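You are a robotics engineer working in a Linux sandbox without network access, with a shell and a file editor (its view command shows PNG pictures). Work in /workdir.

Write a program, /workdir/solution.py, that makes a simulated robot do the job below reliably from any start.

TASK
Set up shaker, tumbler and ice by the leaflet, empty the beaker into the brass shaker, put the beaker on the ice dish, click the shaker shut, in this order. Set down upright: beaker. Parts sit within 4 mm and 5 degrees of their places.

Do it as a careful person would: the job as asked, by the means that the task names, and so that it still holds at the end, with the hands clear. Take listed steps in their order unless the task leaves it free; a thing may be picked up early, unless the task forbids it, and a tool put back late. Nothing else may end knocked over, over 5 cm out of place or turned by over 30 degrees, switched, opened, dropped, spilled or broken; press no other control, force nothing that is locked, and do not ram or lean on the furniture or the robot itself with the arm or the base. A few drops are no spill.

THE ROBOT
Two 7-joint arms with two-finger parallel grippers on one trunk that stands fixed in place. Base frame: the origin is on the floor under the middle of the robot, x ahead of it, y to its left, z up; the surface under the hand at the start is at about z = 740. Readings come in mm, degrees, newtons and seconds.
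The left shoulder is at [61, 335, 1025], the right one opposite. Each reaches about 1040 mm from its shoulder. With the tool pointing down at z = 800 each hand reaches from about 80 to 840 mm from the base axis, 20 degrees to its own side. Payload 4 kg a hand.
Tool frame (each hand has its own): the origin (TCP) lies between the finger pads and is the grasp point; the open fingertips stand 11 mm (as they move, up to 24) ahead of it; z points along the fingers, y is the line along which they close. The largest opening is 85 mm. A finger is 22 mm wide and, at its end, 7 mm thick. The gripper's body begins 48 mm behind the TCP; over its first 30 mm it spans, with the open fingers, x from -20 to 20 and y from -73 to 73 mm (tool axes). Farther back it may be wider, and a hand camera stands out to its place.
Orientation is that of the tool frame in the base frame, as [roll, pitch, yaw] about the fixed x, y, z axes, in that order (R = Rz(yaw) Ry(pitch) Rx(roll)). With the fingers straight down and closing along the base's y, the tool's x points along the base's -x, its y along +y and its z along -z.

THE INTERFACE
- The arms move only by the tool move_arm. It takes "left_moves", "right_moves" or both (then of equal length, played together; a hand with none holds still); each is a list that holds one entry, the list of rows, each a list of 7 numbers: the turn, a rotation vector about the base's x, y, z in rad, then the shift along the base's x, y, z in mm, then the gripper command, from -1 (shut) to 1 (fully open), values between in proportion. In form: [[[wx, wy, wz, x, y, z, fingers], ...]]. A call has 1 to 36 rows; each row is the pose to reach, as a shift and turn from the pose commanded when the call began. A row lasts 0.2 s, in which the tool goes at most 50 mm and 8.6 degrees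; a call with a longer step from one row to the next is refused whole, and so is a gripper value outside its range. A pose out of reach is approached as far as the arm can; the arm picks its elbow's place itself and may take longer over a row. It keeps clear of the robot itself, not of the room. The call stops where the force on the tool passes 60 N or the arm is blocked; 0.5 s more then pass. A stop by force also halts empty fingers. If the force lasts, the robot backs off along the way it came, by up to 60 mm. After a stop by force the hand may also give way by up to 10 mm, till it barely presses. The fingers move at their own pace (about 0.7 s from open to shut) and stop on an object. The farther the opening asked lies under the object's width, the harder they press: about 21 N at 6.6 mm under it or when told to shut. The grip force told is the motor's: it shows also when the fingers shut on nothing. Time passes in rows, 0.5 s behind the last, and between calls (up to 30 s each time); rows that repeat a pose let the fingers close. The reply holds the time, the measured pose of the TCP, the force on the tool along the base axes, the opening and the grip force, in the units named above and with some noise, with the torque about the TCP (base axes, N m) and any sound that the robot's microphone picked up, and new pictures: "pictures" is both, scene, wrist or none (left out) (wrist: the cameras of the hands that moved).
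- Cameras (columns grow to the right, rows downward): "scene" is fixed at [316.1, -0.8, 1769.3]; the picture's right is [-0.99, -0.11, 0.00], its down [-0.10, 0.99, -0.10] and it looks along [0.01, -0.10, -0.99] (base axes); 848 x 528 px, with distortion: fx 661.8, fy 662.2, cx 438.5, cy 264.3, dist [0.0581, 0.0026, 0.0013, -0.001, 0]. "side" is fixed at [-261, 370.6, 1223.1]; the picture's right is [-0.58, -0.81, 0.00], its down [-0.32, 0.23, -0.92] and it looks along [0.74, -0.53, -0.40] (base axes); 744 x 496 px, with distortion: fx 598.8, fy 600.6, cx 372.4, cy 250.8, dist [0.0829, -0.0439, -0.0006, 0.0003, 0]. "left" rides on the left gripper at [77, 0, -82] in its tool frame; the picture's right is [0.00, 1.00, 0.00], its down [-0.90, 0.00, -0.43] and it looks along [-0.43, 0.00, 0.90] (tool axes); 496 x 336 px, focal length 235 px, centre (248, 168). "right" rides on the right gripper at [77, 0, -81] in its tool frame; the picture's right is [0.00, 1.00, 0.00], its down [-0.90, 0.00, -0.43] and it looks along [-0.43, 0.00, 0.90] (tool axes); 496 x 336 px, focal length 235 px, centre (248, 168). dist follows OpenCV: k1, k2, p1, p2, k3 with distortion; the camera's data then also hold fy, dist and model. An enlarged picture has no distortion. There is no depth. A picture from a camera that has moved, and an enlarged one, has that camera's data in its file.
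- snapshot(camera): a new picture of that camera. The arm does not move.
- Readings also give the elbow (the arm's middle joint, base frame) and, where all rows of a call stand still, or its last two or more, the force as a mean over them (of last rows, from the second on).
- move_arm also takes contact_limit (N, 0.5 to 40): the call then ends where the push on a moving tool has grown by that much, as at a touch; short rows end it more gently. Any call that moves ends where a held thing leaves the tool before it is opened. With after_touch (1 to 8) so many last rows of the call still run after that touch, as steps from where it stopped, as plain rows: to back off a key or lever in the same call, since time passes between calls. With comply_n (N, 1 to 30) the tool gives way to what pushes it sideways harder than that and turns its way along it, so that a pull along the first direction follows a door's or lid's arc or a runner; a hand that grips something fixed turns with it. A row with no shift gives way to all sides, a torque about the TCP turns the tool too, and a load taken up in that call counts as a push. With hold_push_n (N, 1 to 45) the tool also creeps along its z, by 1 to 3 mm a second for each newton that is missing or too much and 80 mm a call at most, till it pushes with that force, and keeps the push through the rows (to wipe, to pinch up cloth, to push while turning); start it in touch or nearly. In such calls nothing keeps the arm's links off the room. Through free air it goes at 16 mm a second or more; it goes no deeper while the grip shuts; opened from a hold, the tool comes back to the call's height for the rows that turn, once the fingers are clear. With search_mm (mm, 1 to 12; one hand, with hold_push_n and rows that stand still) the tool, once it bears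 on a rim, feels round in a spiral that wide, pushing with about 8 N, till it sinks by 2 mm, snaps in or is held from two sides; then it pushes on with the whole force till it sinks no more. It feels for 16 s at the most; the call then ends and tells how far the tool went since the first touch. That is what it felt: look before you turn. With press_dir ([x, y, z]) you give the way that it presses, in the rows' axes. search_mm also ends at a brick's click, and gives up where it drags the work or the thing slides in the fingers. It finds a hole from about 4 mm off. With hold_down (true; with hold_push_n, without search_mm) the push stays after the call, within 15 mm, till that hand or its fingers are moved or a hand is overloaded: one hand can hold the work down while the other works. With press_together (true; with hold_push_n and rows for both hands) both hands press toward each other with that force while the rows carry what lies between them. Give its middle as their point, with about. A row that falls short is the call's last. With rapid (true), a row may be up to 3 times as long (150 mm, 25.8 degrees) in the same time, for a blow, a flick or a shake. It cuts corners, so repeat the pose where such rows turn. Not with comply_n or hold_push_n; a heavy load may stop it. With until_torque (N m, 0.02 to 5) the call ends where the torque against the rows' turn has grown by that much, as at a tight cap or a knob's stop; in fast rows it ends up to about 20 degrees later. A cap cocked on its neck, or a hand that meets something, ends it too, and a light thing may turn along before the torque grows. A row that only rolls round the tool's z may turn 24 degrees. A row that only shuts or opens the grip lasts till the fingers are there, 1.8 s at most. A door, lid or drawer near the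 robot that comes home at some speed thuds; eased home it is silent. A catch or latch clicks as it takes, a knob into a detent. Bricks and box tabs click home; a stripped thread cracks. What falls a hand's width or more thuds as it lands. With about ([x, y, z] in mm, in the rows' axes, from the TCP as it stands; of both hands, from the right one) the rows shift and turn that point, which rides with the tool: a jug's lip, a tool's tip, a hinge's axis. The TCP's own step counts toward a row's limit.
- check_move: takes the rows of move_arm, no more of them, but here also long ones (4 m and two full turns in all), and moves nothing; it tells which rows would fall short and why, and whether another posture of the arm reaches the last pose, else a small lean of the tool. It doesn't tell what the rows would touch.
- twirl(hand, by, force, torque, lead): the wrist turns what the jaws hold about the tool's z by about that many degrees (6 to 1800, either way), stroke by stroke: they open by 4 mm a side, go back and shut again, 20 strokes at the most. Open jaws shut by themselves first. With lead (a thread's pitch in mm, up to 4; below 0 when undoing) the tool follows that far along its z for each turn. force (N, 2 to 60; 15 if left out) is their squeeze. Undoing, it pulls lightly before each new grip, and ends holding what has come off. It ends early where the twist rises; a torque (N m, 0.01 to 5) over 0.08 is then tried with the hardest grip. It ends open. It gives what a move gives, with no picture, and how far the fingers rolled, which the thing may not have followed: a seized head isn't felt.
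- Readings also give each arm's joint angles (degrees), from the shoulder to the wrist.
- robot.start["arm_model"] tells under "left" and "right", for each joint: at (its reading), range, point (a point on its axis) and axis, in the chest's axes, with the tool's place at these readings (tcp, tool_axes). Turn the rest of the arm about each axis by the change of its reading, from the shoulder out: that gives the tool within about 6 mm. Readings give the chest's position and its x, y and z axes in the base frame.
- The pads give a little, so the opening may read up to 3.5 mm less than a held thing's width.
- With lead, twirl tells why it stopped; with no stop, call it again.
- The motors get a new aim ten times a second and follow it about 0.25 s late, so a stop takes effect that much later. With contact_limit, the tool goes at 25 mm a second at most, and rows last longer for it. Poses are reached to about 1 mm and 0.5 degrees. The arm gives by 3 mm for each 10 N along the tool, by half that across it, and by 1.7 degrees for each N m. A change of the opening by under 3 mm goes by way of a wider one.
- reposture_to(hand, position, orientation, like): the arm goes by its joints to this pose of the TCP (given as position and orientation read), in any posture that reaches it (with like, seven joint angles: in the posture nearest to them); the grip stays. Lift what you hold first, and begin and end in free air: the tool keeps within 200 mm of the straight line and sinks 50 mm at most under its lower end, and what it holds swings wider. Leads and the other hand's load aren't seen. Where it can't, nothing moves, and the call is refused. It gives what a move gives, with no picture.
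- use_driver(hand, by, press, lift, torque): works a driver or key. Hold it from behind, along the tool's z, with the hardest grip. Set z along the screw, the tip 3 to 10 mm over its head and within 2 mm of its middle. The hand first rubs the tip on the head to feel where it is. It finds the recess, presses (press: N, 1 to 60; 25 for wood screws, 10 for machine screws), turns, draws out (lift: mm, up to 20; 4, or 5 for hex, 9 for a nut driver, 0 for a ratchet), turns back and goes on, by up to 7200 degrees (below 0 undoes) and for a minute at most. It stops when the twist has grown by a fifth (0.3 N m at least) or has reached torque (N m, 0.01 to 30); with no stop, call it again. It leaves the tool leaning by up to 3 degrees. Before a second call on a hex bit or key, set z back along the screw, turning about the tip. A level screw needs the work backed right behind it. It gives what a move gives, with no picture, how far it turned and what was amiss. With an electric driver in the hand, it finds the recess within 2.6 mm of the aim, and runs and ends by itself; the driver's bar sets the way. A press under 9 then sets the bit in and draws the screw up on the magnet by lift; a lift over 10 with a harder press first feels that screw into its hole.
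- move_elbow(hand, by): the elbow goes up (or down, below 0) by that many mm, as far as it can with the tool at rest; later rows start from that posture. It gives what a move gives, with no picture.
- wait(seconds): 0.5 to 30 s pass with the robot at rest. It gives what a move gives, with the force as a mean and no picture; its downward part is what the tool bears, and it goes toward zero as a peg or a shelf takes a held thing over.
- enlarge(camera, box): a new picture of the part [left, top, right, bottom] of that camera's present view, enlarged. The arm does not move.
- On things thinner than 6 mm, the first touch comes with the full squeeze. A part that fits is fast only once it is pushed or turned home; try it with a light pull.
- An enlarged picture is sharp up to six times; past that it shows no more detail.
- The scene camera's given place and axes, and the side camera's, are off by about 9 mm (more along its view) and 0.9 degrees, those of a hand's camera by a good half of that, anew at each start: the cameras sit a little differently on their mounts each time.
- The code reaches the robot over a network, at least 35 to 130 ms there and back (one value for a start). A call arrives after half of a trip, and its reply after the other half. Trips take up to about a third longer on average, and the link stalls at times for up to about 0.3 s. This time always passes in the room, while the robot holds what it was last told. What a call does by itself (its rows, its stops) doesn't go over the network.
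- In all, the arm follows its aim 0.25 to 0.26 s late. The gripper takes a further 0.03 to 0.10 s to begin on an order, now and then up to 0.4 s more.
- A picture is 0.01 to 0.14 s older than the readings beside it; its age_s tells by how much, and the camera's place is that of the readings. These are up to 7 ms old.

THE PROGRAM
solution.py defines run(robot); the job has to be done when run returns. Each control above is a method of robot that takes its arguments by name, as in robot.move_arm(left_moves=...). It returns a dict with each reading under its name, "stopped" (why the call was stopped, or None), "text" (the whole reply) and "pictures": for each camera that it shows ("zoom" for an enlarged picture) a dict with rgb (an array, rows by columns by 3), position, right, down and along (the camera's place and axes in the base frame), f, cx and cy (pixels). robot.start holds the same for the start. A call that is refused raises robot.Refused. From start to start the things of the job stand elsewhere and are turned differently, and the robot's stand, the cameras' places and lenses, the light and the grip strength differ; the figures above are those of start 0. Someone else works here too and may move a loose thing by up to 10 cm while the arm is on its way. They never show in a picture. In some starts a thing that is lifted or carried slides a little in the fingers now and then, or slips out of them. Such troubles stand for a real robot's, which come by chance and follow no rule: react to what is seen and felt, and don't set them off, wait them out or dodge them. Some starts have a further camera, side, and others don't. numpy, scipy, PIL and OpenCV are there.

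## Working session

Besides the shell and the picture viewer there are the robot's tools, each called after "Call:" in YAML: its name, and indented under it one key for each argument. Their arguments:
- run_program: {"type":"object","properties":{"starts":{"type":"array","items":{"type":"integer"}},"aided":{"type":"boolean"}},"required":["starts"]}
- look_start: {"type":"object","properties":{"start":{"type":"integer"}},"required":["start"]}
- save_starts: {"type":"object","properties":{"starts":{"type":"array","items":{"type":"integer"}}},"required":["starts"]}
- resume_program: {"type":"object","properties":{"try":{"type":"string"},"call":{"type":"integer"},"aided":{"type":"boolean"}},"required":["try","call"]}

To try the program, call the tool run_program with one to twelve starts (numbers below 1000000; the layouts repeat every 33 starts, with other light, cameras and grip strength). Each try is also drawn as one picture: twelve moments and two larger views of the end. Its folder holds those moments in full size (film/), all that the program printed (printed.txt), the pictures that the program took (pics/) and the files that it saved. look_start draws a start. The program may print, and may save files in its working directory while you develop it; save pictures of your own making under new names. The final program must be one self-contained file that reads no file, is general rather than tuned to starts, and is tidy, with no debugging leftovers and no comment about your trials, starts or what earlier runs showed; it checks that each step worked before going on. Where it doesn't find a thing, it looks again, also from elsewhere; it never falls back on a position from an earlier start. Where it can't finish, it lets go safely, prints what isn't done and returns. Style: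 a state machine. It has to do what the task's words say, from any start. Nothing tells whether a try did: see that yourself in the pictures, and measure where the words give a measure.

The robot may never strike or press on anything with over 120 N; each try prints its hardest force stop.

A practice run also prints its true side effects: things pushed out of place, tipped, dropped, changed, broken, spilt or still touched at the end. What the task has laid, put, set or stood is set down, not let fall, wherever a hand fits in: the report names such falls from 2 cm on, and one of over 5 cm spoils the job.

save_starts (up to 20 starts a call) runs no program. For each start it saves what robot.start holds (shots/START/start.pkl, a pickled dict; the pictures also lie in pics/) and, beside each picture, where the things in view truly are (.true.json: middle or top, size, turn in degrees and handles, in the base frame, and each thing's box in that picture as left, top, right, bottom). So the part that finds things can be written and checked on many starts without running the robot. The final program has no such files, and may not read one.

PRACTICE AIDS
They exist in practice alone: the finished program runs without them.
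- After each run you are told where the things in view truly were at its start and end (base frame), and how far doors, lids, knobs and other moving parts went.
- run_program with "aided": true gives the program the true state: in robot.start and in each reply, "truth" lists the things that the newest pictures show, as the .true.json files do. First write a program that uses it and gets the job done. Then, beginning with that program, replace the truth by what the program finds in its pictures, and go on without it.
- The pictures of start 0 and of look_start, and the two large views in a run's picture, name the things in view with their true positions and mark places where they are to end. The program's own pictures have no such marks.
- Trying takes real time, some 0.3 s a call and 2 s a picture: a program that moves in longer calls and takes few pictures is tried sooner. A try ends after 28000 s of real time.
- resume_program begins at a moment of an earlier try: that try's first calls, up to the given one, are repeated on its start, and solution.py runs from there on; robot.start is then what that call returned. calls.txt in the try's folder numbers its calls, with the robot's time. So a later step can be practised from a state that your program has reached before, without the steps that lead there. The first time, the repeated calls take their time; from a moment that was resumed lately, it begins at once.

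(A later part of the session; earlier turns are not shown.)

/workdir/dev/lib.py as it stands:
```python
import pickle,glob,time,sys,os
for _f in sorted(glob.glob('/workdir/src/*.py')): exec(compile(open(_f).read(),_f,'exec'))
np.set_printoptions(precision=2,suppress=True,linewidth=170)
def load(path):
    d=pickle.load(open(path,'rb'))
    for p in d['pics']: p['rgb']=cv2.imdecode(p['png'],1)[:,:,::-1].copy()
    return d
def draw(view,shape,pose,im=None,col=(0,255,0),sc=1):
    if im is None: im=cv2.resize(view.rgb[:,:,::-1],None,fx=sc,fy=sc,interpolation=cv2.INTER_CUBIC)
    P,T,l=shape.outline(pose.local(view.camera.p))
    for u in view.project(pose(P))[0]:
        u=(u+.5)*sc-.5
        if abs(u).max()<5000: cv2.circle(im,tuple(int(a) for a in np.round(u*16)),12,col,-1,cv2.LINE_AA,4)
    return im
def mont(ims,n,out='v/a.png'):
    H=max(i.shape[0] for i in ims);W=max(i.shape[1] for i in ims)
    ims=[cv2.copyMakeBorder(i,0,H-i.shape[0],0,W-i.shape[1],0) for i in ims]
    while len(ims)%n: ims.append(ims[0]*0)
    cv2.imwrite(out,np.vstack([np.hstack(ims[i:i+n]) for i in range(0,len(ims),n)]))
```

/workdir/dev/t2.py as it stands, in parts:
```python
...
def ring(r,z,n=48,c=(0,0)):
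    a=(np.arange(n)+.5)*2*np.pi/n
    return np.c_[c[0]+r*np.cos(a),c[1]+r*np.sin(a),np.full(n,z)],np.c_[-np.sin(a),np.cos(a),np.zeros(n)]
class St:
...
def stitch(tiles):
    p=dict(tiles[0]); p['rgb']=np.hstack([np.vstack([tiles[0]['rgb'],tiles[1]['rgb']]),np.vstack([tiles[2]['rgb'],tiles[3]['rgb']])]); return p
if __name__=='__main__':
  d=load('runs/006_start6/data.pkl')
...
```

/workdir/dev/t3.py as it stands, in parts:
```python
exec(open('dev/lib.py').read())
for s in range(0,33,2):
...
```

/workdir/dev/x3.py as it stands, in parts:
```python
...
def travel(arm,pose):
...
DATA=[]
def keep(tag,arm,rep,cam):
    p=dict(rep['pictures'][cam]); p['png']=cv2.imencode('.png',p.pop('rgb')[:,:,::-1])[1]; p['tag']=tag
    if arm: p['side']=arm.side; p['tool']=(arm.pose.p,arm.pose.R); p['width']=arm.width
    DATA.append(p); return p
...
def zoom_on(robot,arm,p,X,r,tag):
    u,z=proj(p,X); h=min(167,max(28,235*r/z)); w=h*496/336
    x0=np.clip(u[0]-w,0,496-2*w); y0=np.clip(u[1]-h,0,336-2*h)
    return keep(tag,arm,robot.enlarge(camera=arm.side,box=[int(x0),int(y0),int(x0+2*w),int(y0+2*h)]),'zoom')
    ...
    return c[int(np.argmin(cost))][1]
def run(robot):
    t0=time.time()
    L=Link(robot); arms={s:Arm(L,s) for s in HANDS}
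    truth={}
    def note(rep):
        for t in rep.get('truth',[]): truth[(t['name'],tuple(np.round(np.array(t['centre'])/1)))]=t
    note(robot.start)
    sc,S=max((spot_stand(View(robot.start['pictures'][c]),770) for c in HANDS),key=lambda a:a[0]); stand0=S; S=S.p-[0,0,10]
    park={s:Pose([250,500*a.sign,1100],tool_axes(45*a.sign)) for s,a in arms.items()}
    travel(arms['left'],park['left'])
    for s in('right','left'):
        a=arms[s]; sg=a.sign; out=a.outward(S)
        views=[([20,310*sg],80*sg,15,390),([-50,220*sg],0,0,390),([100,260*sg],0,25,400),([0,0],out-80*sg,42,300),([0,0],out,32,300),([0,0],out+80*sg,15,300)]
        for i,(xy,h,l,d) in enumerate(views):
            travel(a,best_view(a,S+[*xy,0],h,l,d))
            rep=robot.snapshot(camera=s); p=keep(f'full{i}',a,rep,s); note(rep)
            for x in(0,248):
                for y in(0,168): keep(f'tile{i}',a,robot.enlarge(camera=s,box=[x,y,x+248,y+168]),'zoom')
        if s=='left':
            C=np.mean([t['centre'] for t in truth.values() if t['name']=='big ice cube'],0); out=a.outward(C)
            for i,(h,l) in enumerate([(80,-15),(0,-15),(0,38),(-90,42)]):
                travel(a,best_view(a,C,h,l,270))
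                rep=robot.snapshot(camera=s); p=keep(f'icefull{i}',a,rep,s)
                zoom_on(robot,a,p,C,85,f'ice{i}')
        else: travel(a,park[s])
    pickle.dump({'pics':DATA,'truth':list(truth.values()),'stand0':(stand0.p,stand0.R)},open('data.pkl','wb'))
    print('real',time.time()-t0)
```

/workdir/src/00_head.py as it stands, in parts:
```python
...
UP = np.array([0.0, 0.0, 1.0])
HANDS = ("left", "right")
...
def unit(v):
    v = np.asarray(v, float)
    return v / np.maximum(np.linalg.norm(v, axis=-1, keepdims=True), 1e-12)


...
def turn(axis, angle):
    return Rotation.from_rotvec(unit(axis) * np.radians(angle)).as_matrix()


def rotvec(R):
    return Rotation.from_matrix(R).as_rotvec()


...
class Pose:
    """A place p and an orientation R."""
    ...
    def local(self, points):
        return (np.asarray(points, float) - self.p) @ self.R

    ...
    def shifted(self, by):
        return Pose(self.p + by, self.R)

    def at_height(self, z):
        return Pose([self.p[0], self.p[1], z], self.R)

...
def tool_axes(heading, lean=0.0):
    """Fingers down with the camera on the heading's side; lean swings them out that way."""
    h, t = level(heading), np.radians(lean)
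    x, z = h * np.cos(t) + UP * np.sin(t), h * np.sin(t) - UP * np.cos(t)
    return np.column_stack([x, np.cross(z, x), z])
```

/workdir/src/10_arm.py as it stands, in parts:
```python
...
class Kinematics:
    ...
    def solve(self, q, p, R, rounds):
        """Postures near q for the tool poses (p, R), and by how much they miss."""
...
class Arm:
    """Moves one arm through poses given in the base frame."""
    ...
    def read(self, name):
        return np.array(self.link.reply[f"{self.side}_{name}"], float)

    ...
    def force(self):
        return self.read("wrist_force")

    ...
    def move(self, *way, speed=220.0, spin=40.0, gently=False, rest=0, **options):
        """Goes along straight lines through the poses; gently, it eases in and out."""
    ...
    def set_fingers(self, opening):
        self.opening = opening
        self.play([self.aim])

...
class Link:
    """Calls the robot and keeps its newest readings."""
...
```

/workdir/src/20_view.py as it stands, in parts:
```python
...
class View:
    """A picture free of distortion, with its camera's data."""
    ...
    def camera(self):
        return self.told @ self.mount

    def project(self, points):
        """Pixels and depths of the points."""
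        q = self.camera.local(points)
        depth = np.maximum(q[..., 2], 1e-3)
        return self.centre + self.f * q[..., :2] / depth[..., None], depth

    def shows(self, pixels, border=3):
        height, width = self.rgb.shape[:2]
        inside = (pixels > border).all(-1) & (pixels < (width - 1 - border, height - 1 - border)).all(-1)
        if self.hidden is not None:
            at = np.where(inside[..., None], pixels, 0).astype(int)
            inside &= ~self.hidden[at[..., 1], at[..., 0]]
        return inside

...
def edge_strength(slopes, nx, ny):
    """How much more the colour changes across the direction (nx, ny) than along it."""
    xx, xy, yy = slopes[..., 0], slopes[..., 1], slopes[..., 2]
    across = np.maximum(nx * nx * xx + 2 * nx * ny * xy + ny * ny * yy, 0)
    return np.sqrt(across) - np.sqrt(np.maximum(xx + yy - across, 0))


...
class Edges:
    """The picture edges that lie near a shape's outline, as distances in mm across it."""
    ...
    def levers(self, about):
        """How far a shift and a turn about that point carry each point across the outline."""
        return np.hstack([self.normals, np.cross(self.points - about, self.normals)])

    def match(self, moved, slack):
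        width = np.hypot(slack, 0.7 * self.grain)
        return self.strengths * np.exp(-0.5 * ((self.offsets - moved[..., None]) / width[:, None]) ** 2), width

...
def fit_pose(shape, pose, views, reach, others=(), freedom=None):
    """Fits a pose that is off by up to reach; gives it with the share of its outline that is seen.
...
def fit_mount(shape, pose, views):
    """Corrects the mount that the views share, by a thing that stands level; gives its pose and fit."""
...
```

Call:
run_program:
  starts: [33,45,56,63]
  aided: true

```text
start 33: the program ran to its end; ended at 110 s after 92 calls; force stops 0; side effects: none; picture: runs/007_start33/film.png
truly, at the start (base frame, mm): brass shaker middle [547.0, -8.0, 798.0], turned 24.0 degrees; low tumbler middle [433.0, -392.0, 786.0], turned -104.0 degrees; big ice cube middle [305.0, 170.0, 772.0], turned -3.0 degrees; big ice cube middle [305.0, 108.0, 772.0], turned 4.0 degrees; big ice cube middle [305.0, 46.0, 772.0], turned -1.0 degrees; beaker middle [454.0, 150.0, 806.0], turned -16.0 degrees; ice dish middle [305.0, 108.0, 754.0], turned -90.0 degrees; strainer insert middle [497.0, -149.0, 759.0], turned 28.0 degrees; domed shaker lid middle [316.0, -300.0, 779.0], turned -90.0 degrees; shaker cap middle [214.0, -158.0, 752.0], turned 29.0 degrees; slate stand middle [368.0, -120.0, 760.0], turned -90.0 degrees; shaker board middle [368.0, -120.0, 745.0], turned -90.0 degrees
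truly, at the end (base frame, mm): brass shaker middle [547.0, -8.0, 798.0], turned 24.0 degrees; low tumbler middle [433.0, -392.0, 786.0], turned -104.0 degrees; big ice cube middle [305.0, 170.0, 772.0], turned -3.0 degrees; big ice cube middle [305.0, 108.0, 772.0], turned 4.0 degrees; big ice cube middle [305.0, 46.0, 772.0], turned -1.0 degrees; beaker middle [454.0, 150.0, 806.0], turned -16.0 degrees; ice dish middle [305.0, 108.0, 754.0], turned -90.0 degrees; strainer insert middle [497.0, -149.0, 759.0], turned 28.0 degrees; domed shaker lid middle [316.0, -300.0, 779.0], turned -90.0 degrees; shaker cap middle [214.0, -158.0, 752.0], turned 29.0 degrees; slate stand middle [368.0, -120.0, 760.0], turned -90.0 degrees; shaker board middle [368.0, -120.0, 745.0], turned -90.0 degrees
rp rp rp rp rp rp real 134.9426691532135

start 45: the program ran to its end; ended at 111 s after 92 calls; force stops 0; side effects: none; picture: runs/007_start45/film.png
truly, at the start (base frame, mm): brass shaker middle [519.0, 39.0, 809.0], turned -140.0 degrees; low tumbler middle [560.0, -319.0, 776.0], turned -94.0 degrees; big ice cube middle [353.0, 120.0, 776.0], turned -3.0 degrees; big ice cube middle [353.0, 58.0, 776.0], turned 4.0 degrees; big ice cube middle [358.0, -3.0, 777.0], turned -1.0 degrees; beaker middle [427.0, 212.0, 796.0], turned 75.0 degrees; ice dish middle [325.0, 89.0, 754.0], turned -90.0 degrees; strainer insert middle [365.0, -538.0, 754.0], turned 92.0 degrees; domed shaker lid middle [277.0, -437.0, 775.0], turned -175.0 degrees; shaker cap middle [433.0, -455.0, 762.0], turned -19.0 degrees; slate stand middle [418.0, -170.0, 760.0], turned -90.0 degrees; shaker board middle [418.0, -170.0, 745.0], turned -90.0 degrees; leaflet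 middle [745.0, -188.0, 873.0], turned -89.0 degrees
truly, at the end (base frame, mm): brass shaker middle [519.0, 39.0, 809.0], turned -140.0 degrees; low tumbler middle [560.0, -319.0, 776.0], turned -94.0 degrees; big ice cube middle [353.0, 120.0, 776.0], turned -3.0 degrees; big ice cube middle [353.0, 58.0, 776.0], turned 4.0 degrees; big ice cube middle [358.0, -3.0, 777.0], turned -1.0 degrees; beaker middle [427.0, 212.0, 796.0], turned 75.0 degrees; ice dish middle [325.0, 89.0, 754.0], turned -90.0 degrees; strainer insert middle [365.0, -538.0, 754.0], turned 92.0 degrees; domed shaker lid middle [277.0, -437.0, 775.0], turned -175.0 degrees; shaker cap middle [433.0, -455.0, 762.0], turned -19.0 degrees; slate stand middle [418.0, -170.0, 760.0], turned -90.0 degrees; shaker board middle [418.0, -170.0, 745.0], turned -90.0 degrees
rp rp rp rp rp rp real 131.49088597297668

start 56: the program ran to its end; ended at 96 s after 90 calls; force stops 0; side effects: none; picture: runs/007_start56/film.png
truly, at the start (base frame, mm): brass shaker middle [516.0, 60.0, 809.0], turned -90.0 degrees; low tumbler middle [572.0, -201.0, 786.0], turned 95.0 degrees; big ice cube middle [430.0, 167.0, 768.0], turned -161.0 degrees; big ice cube middle [435.0, 115.0, 768.0], turned -161.0 degrees; big ice cube middle [405.0, 46.0, 768.0], turned -1.0 degrees; beaker middle [518.0, 238.0, 796.0], turned -76.0 degrees; ice dish middle [349.0, 91.0, 752.0], turned 84.0 degrees; strainer insert middle [570.0, -364.0, 763.0], turned 115.0 degrees; domed shaker lid middle [435.0, -467.0, 776.0], turned -17.0 degrees; shaker cap middle [348.0, -171.0, 758.0], turned 81.0 degrees; slate stand middle [468.0, -120.0, 760.0], turned -90.0 degrees; shaker board middle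 [468.0, -120.0, 745.0], turned -90.0 degrees
truly, at the end (base frame, mm): brass shaker middle [516.0, 60.0, 809.0], turned -90.0 degrees; low tumbler middle [572.0, -201.0, 786.0], turned 95.0 degrees; big ice cube middle [430.0, 167.0, 768.0], turned -161.0 degrees; big ice cube middle [435.0, 115.0, 768.0], turned -161.0 degrees; big ice cube middle [405.0, 46.0, 768.0], turned -1.0 degrees; beaker middle [518.0, 238.0, 796.0], turned -76.0 degrees; ice dish middle [349.0, 91.0, 752.0], turned 84.0 degrees; strainer insert middle [570.0, -364.0, 763.0], turned 115.0 degrees; domed shaker lid middle [435.0, -467.0, 776.0], turned -17.0 degrees; shaker cap middle [348.0, -171.0, 758.0], turned 81.0 degrees; slate stand middle [468.0, -120.0, 760.0], turned -90.0 degrees; shaker board middle [468.0, -120.0, 745.0], turned -90.0 degrees
rp rp rp rp real 119.7565541267395

start 63: the program ran to its end; ended at 88 s after 89 calls; force stops 0; side effects: none; picture: runs/007_start63/film.png
truly, at the start (base frame, mm): brass shaker middle [799.0, 102.0, 796.0], turned 87.0 degrees; low tumbler middle [748.0, -45.0, 781.0], turned 164.0 degrees; big ice cube middle [555.0, 270.0, 772.0], turned -3.0 degrees; big ice cube middle [555.0, 208.0, 772.0], turned 4.0 degrees; big ice cube middle [555.0, 146.0, 772.0], turned -1.0 degrees; beaker middle [716.0, 275.0, 806.0], turned 79.0 degrees; ice dish middle [555.0, 208.0, 754.0], turned -90.0 degrees; strainer insert middle [760.0, -289.0, 754.0], turned 161.0 degrees; domed shaker lid middle [481.0, -304.0, 775.0], turned -103.0 degrees; shaker cap middle [645.0, -392.0, 752.0], turned -87.0 degrees
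truly, at the end (base frame, mm): brass shaker middle [799.0, 102.0, 796.0], turned 87.0 degrees; low tumbler middle [748.0, -45.0, 781.0], turned 164.0 degrees; big ice cube middle [555.0, 270.0, 772.0], turned -3.0 degrees; big ice cube middle [555.0, 208.0, 772.0], turned 4.0 degrees; big ice cube middle [555.0, 146.0, 772.0], turned -1.0 degrees; beaker middle [716.0, 275.0, 806.0], turned 79.0 degrees; ice dish middle [555.0, 208.0, 754.0], turned -90.0 degrees; strainer insert middle [760.0, -289.0, 754.0], turned 161.0 degrees; domed shaker lid middle [481.0, -304.0, 775.0], turned -103.0 degrees; shaker cap middle [645.0, -392.0, 752.0], turned -87.0 degrees; slate stand middle [618.0, -20.0, 760.0], turned -90.0 degrees; shaker board middle [618.0, -20.0, 745.0], turned -90.0 degrees
rp rp rp real 110.93795037269592
```

```bash
ls /workdir/runs
```

```text
003_start31
004_start31
005_start21
006_start30
006_start6
007_start33
007_start45
007_start56
007_start63
```

```bash
cd /workdir; mkdir -p data; for s in 33 45 56 63; do cp runs/007_start$s/data.pkl data/s$s.pkl; done; cp runs/006_start6/data.pkl data/s6.pkl
cat > dev/t4.py <<'E'
__name__='x'
exec(open('dev/t2.py').read())
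out={}
for s in (6,33,45,56,63):
  d=load(f'data/s{s}.pkl'); allv=[]
  st=Pose(*d['stand0']) if 'stand0' in d else Pose([518,-70,770],turn(UP,90))
  for side in HANDS:
    m=Pose()
    V=[View(stitch([p for p in d['pics'] if p['tag']==f'tile{i}' and p.get('side')==side]),m) for i in range(6)]
    pose,sc=fit_mount(St(),st,V); print(s,side,pose.p,round(pose.yaw,2),round(sc,2),m.p,np.degrees(rotvec(m.R)),end=' ')
    e=Edges(St(),pose,V,2); b=np.argmax(e.match(np.zeros(e.count),1)[0],1); o=e.offsets[np.arange(e.count),b]
    print(np.array([np.median(o[e.line==k]) for k in range(6)]))
    allv+=V
  out[s]=(pose,allv,d['truth'])
pickle.dump({s:((p.p,p.R),[(v.rgb,v.f,v.centre,v.camera.p,v.camera.R) for v in V],t) for s,(p,V,t) in out.items()},open('data/cal.pkl','wb'))
E
python3 dev/t4.py
```

```text
6 left [517.23 -69.91 767.86] 89.94 0.86 [ 4.07 -4.78  0.54] [-0.19  0.02 -0.01] [ 0.08  0.13 -0.07 -0.02 -0.12  0.08]
6 right [518.4  -69.17 770.05] 90.0 0.78 [-1.86 -0.69  6.61] [ 0.32 -0.19  0.08] [ 0.06  0.12 -0.11 -0.06 -0.44  0.51]
33 left [ 369.   -119.77  768.54] 89.93 0.83 [-1.73  5.77  5.9 ] [ 0.31  0.22 -0.14] [-0.05  0.18 -0.1  -0.14  0.01 -0.03]
33 right [ 369.32 -120.91  769.38] 90.05 0.86 [ 1.02 -4.6   0.41] [-0.18  0.42 -0.02] [ 0.05  0.04  0.01  0.01 -0.29  0.51]
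45 left [ 418.77 -170.75  767.61] 89.98 0.86 [1.73 1.81 6.69] [ 0.18  0.17 -0.06] [-0.07  0.04 -0.05  0.02 -0.01  0.03]
45 right [ 417.76 -170.88  769.48] 90.17 0.77 [ 2.01 -2.09 -0.92] [-0.07  0.07  0.02] [-0.04  0.07 -0.06 -0.03 -0.59  0.34]
56 left [ 468.62 -120.29  768.57] 90.07 0.8 [ 4.56 -2.45  0.7 ] [ 0.21 -0.19 -0.01] [ 0.    0.06 -0.32 -0.11 -0.02 -0.09]
56 right [ 467.71 -120.16  769.68] 90.29 0.75 [-3.65 -4.85 -7.94] [-0.42 -0.09  0.04] [ 0.01  0.1  -0.28 -0.07 -0.62  0.18]
63 left [618.58 -19.37 767.66] 89.98 0.88 [-1.21  3.3   2.41] [-0.24 -0.31 -0.2 ] [ 0.04  0.05 -0.02  0.03 -0.08 -0.1 ]
63 right [618.49 -19.93 768.92] 90.13 0.76 [-0.17  0.11 -1.47] [0.03 0.19 0.12] [-0.06  0.14 -0.11  0.06 -0.6   0.39]
```

```bash
cd /workdir; cat > dev/t5.py <<'E'
__name__='x'
exec(open('dev/t2.py').read())
from scipy.optimize import least_squares
G=dict(hx=100,hy=50,ze=0,c1=47.5,c2=-53.5,r1=37,r2=32.3,zr=0,f1=36,f2=31.5,zf=-13)
USEF=int(sys.argv[1])
class St:
    contrast=0.04; radius=100; middle=np.zeros(3)
    def outline(s,eye):
        P=[];T=[];L=[]
        for k,(n,hl,d) in enumerate((((1,0),36,G['hx']),((-1,0),36,G['hx']),((0,1),86,G['hy']),((0,-1),86,G['hy']))):
            n=np.array([*n,0.]); t=np.cross(UP,n)
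            if (eye-n*d)@n<0:
                u=np.arange(-hl,hl+.1,4); P.append(n*d+u[:,None]*t+UP*G['ze']); T.append(np.tile(t,(len(u),1))); L.append(np.full(len(u),k))
        for k,(c,r,f) in enumerate(((G['c1'],G['r1'],G['f1']),(G['c2'],G['r2'],G['f2']))):
            p,t=ring(r,G['zr'],48,(c,0)); out=np.cross(t,UP); keep=((eye-p)*out).sum(1)>0.08*eye[2]
            P.append(p[keep]);T.append(t[keep]);L.append(np.full(keep.sum(),4+k))
            if USEF:
              p,t=ring(f,G['zf'],48,(c,0)); keep=((eye-p)*out).sum(1)<-0.05*eye[2]
              P.append(p[keep]);T.append(t[keep]);L.append(np.full(keep.sum(),6+k))
        return np.vstack(P),np.vstack(T),np.concatenate(L)
sets=[]
for s in (6,33,45,56,63):
  d=load(f'data/s{s}.pkl')
  st=Pose(*d['stand0']) if 'stand0' in d else Pose([518,-70,770],turn(UP,90))
  S=[]
  for side in HANDS:
    m=Pose()
    S.append([View(stitch([p for p in d['pics'] if p['tag']==f'tile{i}' and p.get('side')==side]),m) for i in range(6)])
  u=USEF;USEF=0
  st=fit_mount(St(),st,S[0])[0]; st=fit_mount(St(),st,S[1])[0]; USEF=u
  sets.append([st,S])
keys=list(G)
for it in range(6):
    rows=[];rhs=[];W=[]
    N=len(keys)+len(sets)*15
    for j,(st,S) in enumerate(sets):
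        st.p[2]=770
        for h,V in enumerate(S):
            e=Edges(St(),st,V,4); sl=[1.5,1,.6,.4,.3,.3][it]; M=e.match(np.zeros(e.count),sl)[0]; b=np.argmax(M,1); o=e.offsets[np.arange(e.count),b]; w=M.max(1)/np.hypot(sl,e.grain)**2
            A=np.zeros((e.count,N)); loc=st.local(e.points); n=e.normals@st.R; L=e.line
            def col(k,mask,vec): A[mask,keys.index(k)]=(n*vec).sum(1)[mask]
            col('hx',L<2,np.sign(loc)*[1,0,0]);col('hy',(L==2)|(L==3),np.sign(loc)*[0,1,0]);col('ze',L<4,UP)
            for k,a in enumerate('12'):
                rad=unit((loc-[G['c'+a],0,0])*[1,1,0])
                col('c'+a,(L==4+k)|(L==6+k),np.array([1,0,0]));col('r'+a,L==4+k,rad);col('f'+a,L==6+k,rad)
            col('zr',(L==4)|(L==5),UP);col('zf',L>=6,UP)
            o0=len(keys)+j*15
            A[:,o0:o0+3]=e.levers(st.p)[:,[0,1,5]]
            for k,v in enumerate(V):
                lv=-e.levers(v.camera.p)[e.view==k]; A[e.view==k,o0+3+6*h:o0+9+6*h]=np.hstack([lv[:,:3]@v.camera.R,lv[:,3:]@v.camera.R])
            rows.append(A);rhs.append(np.where(w>1e-6,o,0));W.append(w)
    A=np.vstack(rows);b=np.concatenate(rhs);w=np.concatenate(W)
    reg=np.full(N,1e-2); reg[keys.index('ze')]=1e9 if it<0 else 1
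    # gauge: mean mount shift along the view is zero on average is not enforced; edge height is tied softly
    x=np.linalg.solve(A.T@(A*w[:,None])+np.diag(reg),A.T@(b*w))
    for i,k in enumerate(keys): G[k]+=x[i]
    for j,(st,S) in enumerate(sets):
        y=x[len(keys)+j*15:][:15]; st.p[:2]+=y[:2]; st.R=turn(UP,np.degrees(y[2]))@st.R
        for h,V in enumerate(S):
            m=V[0].mount; mv=m@Pose(y[3+6*h:6+6*h],Rotation.from_rotvec(y[6+6*h:9+6*h]).as_matrix()); m.p,m.R=mv.p,mv.R
    r=(b-A@x)[w>0.3]
    print({k:round(float(v),2) for k,v in G.items()},np.median(abs(r)).round(3),len(r))
for st,S in sets: print(st.p,round(st.yaw,2),[ (V[0].mount.p,np.degrees(rotvec(V[0].mount.R))) for V in S])
pickle.dump({s:((p.p,p.R),[(v.rgb,v.f,v.centre,v.camera.p,v.camera.R) for V in S for v in V],load(f'data/s{s}.pkl')['truth']) for s,(p,S) in zip((6,33,45,56,63),sets)},open('data/cal.pkl','wb'))
E
python3 dev/t5.py 1
```

```text
{'hx': 100.08, 'hy': 49.98, 'ze': -1.18, 'c1': 47.9, 'c2': -53.9, 'r1': 36.83, 'r2': 32.49, 'zr': -1.07, 'f1': 36.03, 'f2': 31.81, 'zf': -12.69} 0.207 6291
{'hx': 100.08, 'hy': 49.95, 'ze': -1.38, 'c1': 48.11, 'c2': -53.86, 'r1': 36.74, 'r2': 32.52, 'zr': -1.39, 'f1': 36.03, 'f2': 31.83, 'zf': -12.5} 0.243 10522
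{'hx': 100.08, 'hy': 49.95, 'ze': -1.44, 'c1': 48.18, 'c2': -53.83, 'r1': 36.71, 'r2': 32.52, 'zr': -1.52, 'f1': 36.01, 'f2': 31.83, 'zf': -12.46} 0.233 10534
{'hx': 100.07, 'hy': 49.95, 'ze': -1.48, 'c1': 48.19, 'c2': -53.82, 'r1': 36.69, 'r2': 32.52, 'zr': -1.63, 'f1': 36.0, 'f2': 31.82, 'zf': -12.46} 0.227 10469
{'hx': 100.06, 'hy': 49.95, 'ze': -1.5, 'c1': 48.19, 'c2': -53.82, 'r1': 36.68, 'r2': 32.51, 'zr': -1.72, 'f1': 35.99, 'f2': 31.81, 'zf': -12.46} 0.22 10387
{'hx': 100.05, 'hy': 49.95, 'ze': -1.51, 'c1': 48.19, 'c2': -53.82, 'r1': 36.66, 'r2': 32.51, 'zr': -1.76, 'f1': 35.98, 'f2': 31.81, 'zf': -12.47} 0.217 10359
[517.89 -69.46 770.  ] 90.09 [(array([ 2.91, -5.47,  0.43]), array([-0.24,  0.15, -0.07])), (array([-1.39, -0.9 ,  9.1 ]), array([ 0.33, -0.27, -0.02]))]
[ 369.14 -120.5   770.  ] 90.01 [(array([-1.28,  5.91,  5.26]), array([ 0.31,  0.18, -0.17])), (array([ 1.31, -4.49,  1.14]), array([-0.16,  0.36, -0.04]))]
[ 418.39 -170.72  770.  ] 89.94 [(array([1.69, 2.07, 6.1 ]), array([0.19, 0.17, 0.01])), (array([ 1.65, -2.55, -0.53]), array([-0.1 ,  0.09,  0.12]))]
[ 468.24 -120.1   770.  ] 90.05 [(array([ 4.16, -2.36,  1.18]), array([ 0.22, -0.14,  0.06])), (array([-3.74, -5.33, -7.09]), array([-0.44, -0.1 ,  0.11]))]
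[618.57 -19.59 770.  ] 90.01 [(array([-1.25,  3.17,  1.7 ]), array([-0.27, -0.29, -0.17])), (array([-0.1 ,  0.12, -1.15]), array([0.03, 0.14, 0.13]))]
```

```bash
cd /workdir; cat >> dev/t5.py <<'E'
for st,S in sets:
    for V in S:
        o=[]
        for v in V:
            p,sc=fit_pose(St(),st,[v],1.5,freedom=[5,5,.001,.001,.001,2]); o.append(np.r_[(p.p-st.p)[:2],sc])
        print(np.array(o).round(2).tolist())
E
python3 dev/t5.py 1 | tail -10
cat > dev/t6.py <<'E'
exec(open('dev/lib.py').read())
C=pickle.load(open('data/cal.pkl','rb'))
def mk(t):
    rgb,f,c,p,R=t
    return View(dict(rgb=rgb,f=f,cx=c[0]+.5,cy=c[1]+.5,position=p,right=R[:,0],down=R[:,1],along=R[:,2]))
def views(s): return [mk(t) for t in C[s][1]]
def truth(s,n): return [t for t in C[s][2] if t['name']==n]
if __name__=='__main__':
  ims=[]
  for s,n in((56,'brass shaker'),(56,'low tumbler'),(56,'beaker'),(56,'strainer insert'),(33,'domed shaker lid'),(45,'shaker cap')):
    t=truth(s,n)[0]; c=np.array(t['centre']); V=views(s); z0=t['foot_top_z'][0]; H=t['size'][2]
    rs=np.arange(2,48,.25); zs=np.arange(-3,H+4,.25); a=np.arange(72)*np.pi/36
    acc=np.zeros((len(zs),len(rs)));cnt=acc+1e-9
    for v in V:
        if not v.shows(v.project(c)[0]): continue
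        P=np.stack(np.broadcast_arrays(c[0]+rs[None,:,None]*np.cos(a),c[1]+rs[None,:,None]*np.sin(a),z0+zs[:,None,None]),-1)
        T=np.c_[-np.sin(a),np.cos(a),0*a]
        u=v.project(P)[0]; nn=unit((np.cross(P-v.camera.p,T)@v.camera.R)[...,:2]); ok=v.shows(u)
        sl=cv2.remap(v.slopes,u.reshape(-1,72,2).astype(np.float32)[:32000],None,1) if u.size<32000*144 else np.concatenate([cv2.remap(v.slopes,w.astype(np.float32),None,1) for w in np.array_split(u.reshape(-1,72,2),5)])
        e=np.maximum(0,edge_strength(sl.reshape(*u.shape[:3],3),nn[...,0],nn[...,1])); e=e/(e+.08)
        acc+=(e*ok).sum(2);cnt+=ok.sum(2)
    m=acc/cnt; pk=(m==ndimage.maximum_filter(m,7))&(m>0.55*m.max())
    print(n,[(float(rs[j]),float(zs[i]),round(float(m[i,j]),2)) for i,j in zip(*np.nonzero(pk))])
    im=cv2.resize(cv2.applyColorMap((np.clip(m/m.max(),0,1)*255).astype(np.uint8)[::-1],cv2.COLORMAP_JET),None,fx=1.4,fy=1.4); ims.append(im)
  mont(ims,6)
E
python3 dev/t6.py
```

```text
[[-0.21, -0.17, 0.91], [0.22, -0.09, 0.89], [0.03, 0.0, 0.92], [-0.65, 0.26, 0.84], [-0.28, -0.21, 0.85], [-0.5, -1.15, 0.82]]
[[0.01, 0.11, 0.82], [-0.6, 0.02, 0.78], [0.45, -0.1, 0.77], [0.32, 0.73, 0.83], [0.4, 1.08, 0.77], [0.67, -0.2, 0.8]]
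[[0.05, 0.01, 0.89], [0.13, 0.05, 0.89], [-0.07, 0.24, 0.89], [-0.54, 0.86, 0.81], [-0.1, 0.8, 0.84], [0.04, 0.38, 0.86]]
[[0.26, -0.38, 0.85], [-0.21, -0.23, 0.81], [-0.01, 0.01, 0.82], [-0.09, -0.22, 0.78], [0.04, -0.33, 0.85], [0.12, -0.21, 0.84]]
[[0.01, 0.07, 0.88], [0.16, -0.05, 0.88], [-0.15, 0.1, 0.85], [0.82, 0.26, 0.85], [0.12, 0.17, 0.8], [0.28, -0.07, 0.82]]
[[0.05, -0.12, 0.78], [-0.13, -0.16, 0.76], [0.15, 0.04, 0.75], [-0.83, 0.74, 0.72], [-0.35, -0.01, 0.83], [-0.31, -0.43, 0.79]]
[[-0.11, -0.2, 0.81], [-0.03, -0.38, 0.83], [0.24, -0.06, 0.83], [0.51, 0.03, 0.86], [0.19, 0.18, 0.86], [0.26, -0.21, 0.81]]
[[-0.11, 0.1, 0.81], [-0.28, 0.02, 0.76], [0.32, 0.2, 0.76], [-0.63, 0.76, 0.72], [-0.32, 0.26, 0.81], [-0.22, -0.4, 0.81]]
[[0.03, -0.08, 0.91], [0.18, -0.13, 0.92], [-0.15, 0.2, 0.92], [-0.05, 0.27, 0.88], [-0.1, 0.28, 0.81], [0.08, 0.21, 0.86]]
[[0.2, -0.12, 0.81], [-0.21, -0.06, 0.79], [-0.07, 0.02, 0.78], [-0.26, 0.09, 0.77], [-0.26, -0.4, 0.77], [0.05, -0.15, 0.87]]
brass shaker [(34.25, 2.75, 0.49), (28.75, 11.0, 0.39), (39.75, 117.75, 0.71)]
low tumbler [(29.75, 1.5, 0.57), (30.25, 4.5, 0.55), (27.25, 6.25, 0.6), (28.25, 7.75, 0.61), (33.0, 70.25, 0.77), (30.75, 70.75, 0.78), (31.75, 72.25, 0.77)]
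beaker [(26.25, 81.25, 0.54), (26.0, 82.25, 0.54), (23.75, 88.5, 0.54), (26.75, 109.0, 0.75), (28.75, 109.25, 0.75), (27.0, 112.25, 0.73)]
strainer insert [(39.0, -3.0, 0.37), (40.25, -0.75, 0.39), (33.75, -0.5, 0.57), (35.75, 3.0, 0.53), (30.75, 3.5, 0.62), (34.0, 6.0, 0.58), (31.75, 7.25, 0.54), (31.25, 8.25, 0.54), (35.5, 8.75, 0.66), (41.0, 8.75, 0.64), (35.25, 14.25, 0.47), (40.0, 14.25, 0.37), (8.5, 14.75, 0.53), (33.5, 16.75, 0.43), (37.0, 21.25, 0.36), (8.0, 26.0, 0.59)]
domed shaker lid [(44.5, 2.0, 0.5), (42.75, 13.0, 0.41), (18.75, 36.0, 0.44), (15.5, 42.25, 0.48), (18.25, 57.5, 0.56)]
shaker cap [(22.5, 0.0, 0.48), (23.25, 9.75, 0.48), (22.75, 19.75, 0.69), (20.25, 23.75, 0.56), (22.0, 27.25, 0.53)]
```

View /workdir/v/a.png

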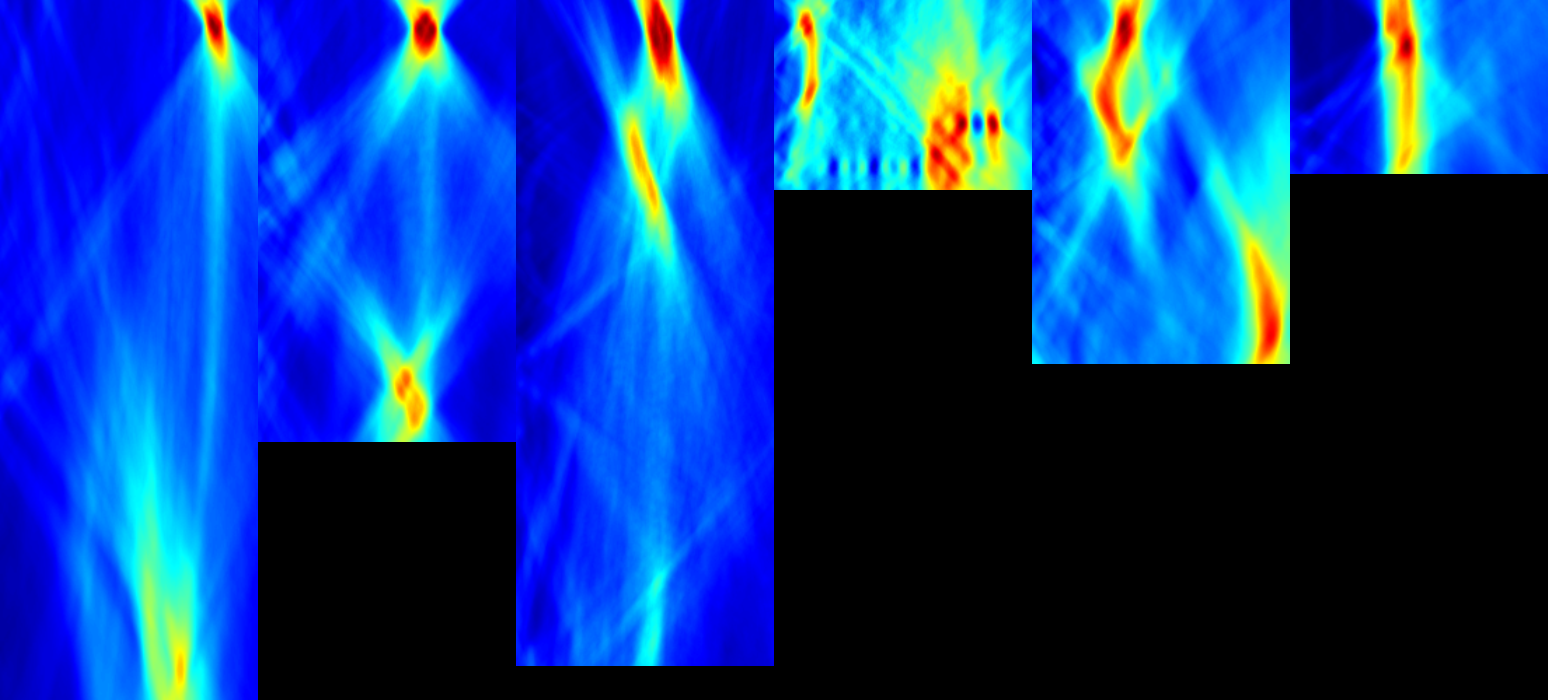

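```bash
cd /workdir; python3 - <<'E'
s=open('dev/x3.py').read()
open('dev/xb.py','w').write(s[:s.index('def run(robot)')])
E
cat > dev/x4.py <<'E'
def run(robot):
    L=Link(robot); l,r=Arm(L,'left'),Arm(L,'right')
    def side(a,X,rad,tag):
        rep=robot.snapshot(camera=a.side); zoom_on(robot,a,rep['pictures'][a.side],X,rad,tag)
        print(tag,[(t['name'],t['centre'],t['tilt']) for t in rep['truth'] if np.linalg.norm(np.array(t['centre'][:2])-X[:2])<60])
    def info(a,tag): print(tag,a.pose.p,a.width,a.read('grasp_force'),a.force,a.read('moment'),L.reply['stopped'],[x for x in L.reply['text'].split('\n') if 'sound' in x.lower() or 'heard' in x.lower()])
    A=np.array([468.4,28,757.5])
    travel(r,Pose([470,-330,1000],tool_axes(90,75)))
    for hd,op in((90,85),(90,37),(90,0),(0,85)):
        travel(l,Pose([470,40,1000],tool_axes(hd))); l.set_fingers(op); l.move(l.aim,rest=2)
        rep=robot.snapshot(camera='right'); keep(f'hand{hd}_{op}',l,robot.enlarge(camera='right',box=[166,0,330,111]),'zoom')
    travel(r,Pose([470,-300,900],tool_axes(90,75)))
    # shaker by the rim
    R=tool_axes(0); rim=np.array([551,149,868.])+R[:,1]*-39.5
    l.set_fingers(30); travel(l,Pose(rim+[0,0,60],R)); l.move(Pose(rim-[0,0,12],R),speed=80); l.set_fingers(0); info(l,'pinch')
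    l.move(l.aim.shifted([0,0,90]),rest=3); info(l,'lift')
    off=np.array([551,149,750.])-(rim-[0,0,12])
    l.move(Pose(A-off+[0,0,90],R),rest=3); side(r,A+[0,0,150],80,'shaker')
    l.move(Pose(A-off+[0,0,8],R),rest=1); l.move(Pose(A-off-[0,0,6],R),contact_limit=4); info(l,'set')
    l.set_fingers(25); l.move(l.aim.shifted([0,0,70])); side(r,A+[0,0,60],80,'shaker_set')
    # cube
    for c in ([405,270,768.],[405,208,768.]):
        c=np.array(c); R=tool_axes(90) if c[1]<250 else tool_axes(-90)
        l.set_fingers(55); travel(l,Pose(c+[0,0,180],R)); l.move(Pose(c+[0,0,22],R),rest=1); l.set_fingers(30); info(l,'cube')
        l.move(Pose(c+[0,0,180],R)); R=tool_axes(90) if c[1]<250 else tool_axes(-90)
        l.move(Pose(A+[0,0,190],R),rest=2); side(r,A+[0,0,200],60,'cube')
        l.move(Pose(A+[0,0,120],R)); l.move(Pose(A+[0,0,35],R),contact_limit=3); info(l,'cube in'); side(r,A+[0,0,130],70,'cube_in')
        l.move(l.aim.shifted([0,0,4])); l.set_fingers(43); info(l,'rel'); l.move(Pose(A+[0,0,200],R),rest=1);side(r,A+[0,0,60],80,'cube_rel')
    travel(l,Pose([470,330,1000],tool_axes(-90,75))); travel(l,Pose([470,330,900],tool_axes(-90,75)))
    travel(r,Pose([500,-300,1000],tool_axes(0)))
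    R=tool_axes(0)
    for name,c,h,op,seat in(('strainer',[511,-336,750.],27+6,40,110),('lid',[464,-189,750.],58+3,65,106),('cap',[378,-52,750.],24+3,70,150)):
        c=np.array(c); r.set_fingers(op); r.move(Pose(c+[0,0,280],R)); r.move(Pose(c+[0,0,h],R),rest=1); r.set_fingers(0); info(r,name)
        r.move(Pose(c+[0,0,280],R)); r.move(Pose(A+[0,0,seat+h+50],R),rest=3); info(r,'over'); side(l,A+[0,0,seat+60],50,name)
        r.move(Pose(A+[0,0,seat+h-15],R),contact_limit=3); info(r,'touch'); side(l,A+[0,0,seat+10],50,name+'_touch')
        if name!='strainer':
            for k in range(7):
                r.move(r.aim.shifted([0,0,-2.5]),rest=2); info(r,'push')
                if r.force[2]>35: break
        r.set_fingers(op); r.move(r.aim.at_height(1030),rest=1); side(l,A+[0,0,seat+10],50,name+'_done')
    pickle.dump({'pics':DATA},open('data.pkl','wb'))
E
cat src/00_head.py src/10_arm.py dev/xb.py dev/x4.py > solution.py
```

```text
(no output)
```

Call:
run_program:
  starts: [7]
  aided: true

```text
start 7: the program ran to its end; ended at 178 s after 134 calls; force stops 0; side effects: none; picture: runs/008_start7/film.png
truly, at the start (base frame, mm): brass shaker middle [551.0, 149.0, 809.0], turned 178.0 degrees; low tumbler middle [596.0, -110.0, 782.0], turned -122.0 degrees; big ice cube middle [405.0, 270.0, 768.0], turned -3.0 degrees; big ice cube middle [405.0, 208.0, 768.0], turned 4.0 degrees; big ice cube middle [398.0, 156.0, 772.0], turned 42.0 degrees; beaker middle [562.0, 279.0, 806.0], turned 77.0 degrees; ice dish middle [381.0, 145.0, 754.0], turned -176.0 degrees; strainer insert middle [511.0, -336.0, 763.0], turned -107.0 degrees; domed shaker lid middle [464.0, -189.0, 779.0], turned -164.0 degrees; shaker cap middle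 [378.0, -52.0, 762.0], turned -87.0 degrees; slate stand middle [468.0, -20.0, 760.0], turned -90.0 degrees; shaker board middle [468.0, -20.0, 745.0], turned -90.0 degrees
truly, at the end (base frame, mm): brass shaker middle [469.0, 29.0, 817.0], turned -174.0 degrees; low tumbler middle [596.0, -110.0, 782.0], turned -122.0 degrees; big ice cube middle [468.0, 36.0, 780.0], turned 4.0 degrees; big ice cube middle [469.0, 30.0, 817.0], turned 0.0 degrees; big ice cube middle [398.0, 156.0, 772.0], turned 42.0 degrees; beaker middle [562.0, 279.0, 806.0], turned 77.0 degrees; ice dish middle [381.0, 145.0, 754.0], turned -176.0 degrees; strainer insert middle [469.0, 29.0, 882.0], turned -106.0 degrees; domed shaker lid middle [469.0, 29.0, 896.0], turned -163.0 degrees; shaker cap middle [469.0, 29.0, 919.0], turned -85.0 degrees; slate stand middle [468.0, -20.0, 760.0], turned -90.0 degrees; shaker board middle [468.0, -20.0, 745.0], turned -90.0 degrees; leaflet middle [817.0, -47.0, 873.0], turned -91.0 degrees
29.4] 39.8 24.3 [-3.8 -2.3 19.8] [-0.06  0.1   0.  ] None []
push [469.7  29.  927.6] 39.8 23.9 [-3.6 -2.  23.3] [-0.1   0.11 -0.05] None []
lid_done [('brass shaker', [468.0, 29.0, 817.0], 0), ('big ice cube', [468.0, 36.0, 780.0], 0), ('big ice cube', [468.0, 30.0, 817.0], 0), ('strainer insert', [469.0, 29.0, 882.0], 0), ('domed shaker lid', [468.0, 29.0, 896.0], 0), ('slate stand', [468.0, -20.0, 760.0], 0), ('shaker board', [468.0, -20.0, 745.0], 0)]
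cap [376.8 -53.1 777.4] 46.7 23.6 [ 0.1 -0.3  2.5] [-0.03  0.03 -0.02] None []
over [467.2  28.4 983.6] 46.7 23.4 [-1.   0.4 -1.2] [-0.02 -0.01  0.  ] None []
cap [('brass shaker', [468.0, 29.0, 817.0], 0), ('big ice cube', [468.0, 36.0, 780.0], 0), ('big ice cube', [468.0, 30.0, 817.0], 0), ('strainer insert', [469.0, 29.0, 882.0], 0), ('domed shaker lid', [468.0, 29.0, 896.0], 0), ('shaker cap', [469.0, 28.0, 968.0], 0), ('slate stand', [468.0, -20.0, 760.0], 0), ('shaker board', [468.0, -20.0, 745.0], 0)]
touch [467.5  28.6 936.1] 46.7 23.8 [0.2 0.4 0.6] [-0.03  0.01 -0.02] stopped in row 2 (right hand): the force on the tool changed by as much as was asked; the commanded pose now lies on the row's line, as far along as the tool got []
cap_touch [('brass shaker', [468.0, 29.0, 817.0], 0), ('big ice cube', [468.0, 36.0, 780.0], 0), ('big ice cube', [468.0, 30.0, 817.0], 0), ('strainer insert', [469.0, 29.0, 882.0], 0), ('domed shaker lid', [468.0, 29.0, 896.0], 0), ('shaker cap', [469.0, 29.0, 920.0], 0), ('slate stand', [468.0, -20.0, 760.0], 0), ('shaker board', [468.0, -20.0, 745.0], 0)]
push [467.5  28.5 936. ] 46.7 23.3 [-0.8  1.   5.7] [0.03 0.04 0.02] None []
push [467.8  28.8 935.9] 46.7 23.7 [-1.  -2.1  7.5] [-0.02  0.04  0.04] None []
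push [467.1  29.  934.7] 46.7 24.1 [-0.6  0.5  9.3] [-0.01  0.06 -0.01] None ['heard: snap']
push [467.3  29.  934.6] 46.7 23.6 [-1.1  0.7 11.6] [-0.04  0.03 -0.04] None []
push [468.1  28.8 932.5] 46.7 23.8 [-2.5 -0.6 14. ] [-0.04  0.03 -0.02] None []
push [468.   28.8 930.5] 46.4 23.9 [-0.6 -0.3 14.1] [-0.04  0.   -0.07] None []
push [468.2  29.1 927.6] 46.4 23.3 [-1.8 -0.1 13.7] [-0.1   0.03 -0.09] None []
cap_done [('brass shaker', [469.0, 29.0, 817.0], 0), ('big ice cube', [468.0, 36.0, 780.0], 0), ('big ice cube', [469.0, 30.0, 817.0], 0), ('strainer insert', [469.0, 29.0, 882.0], 0), ('domed shaker lid', [469.0, 29.0, 896.0], 0), ('shaker cap', [469.0, 29.0, 919.0], 0), ('slate stand', [468.0, -20.0, 760.0], 0), ('shaker board', [468.0, -20.0, 745.0], 0)]
```

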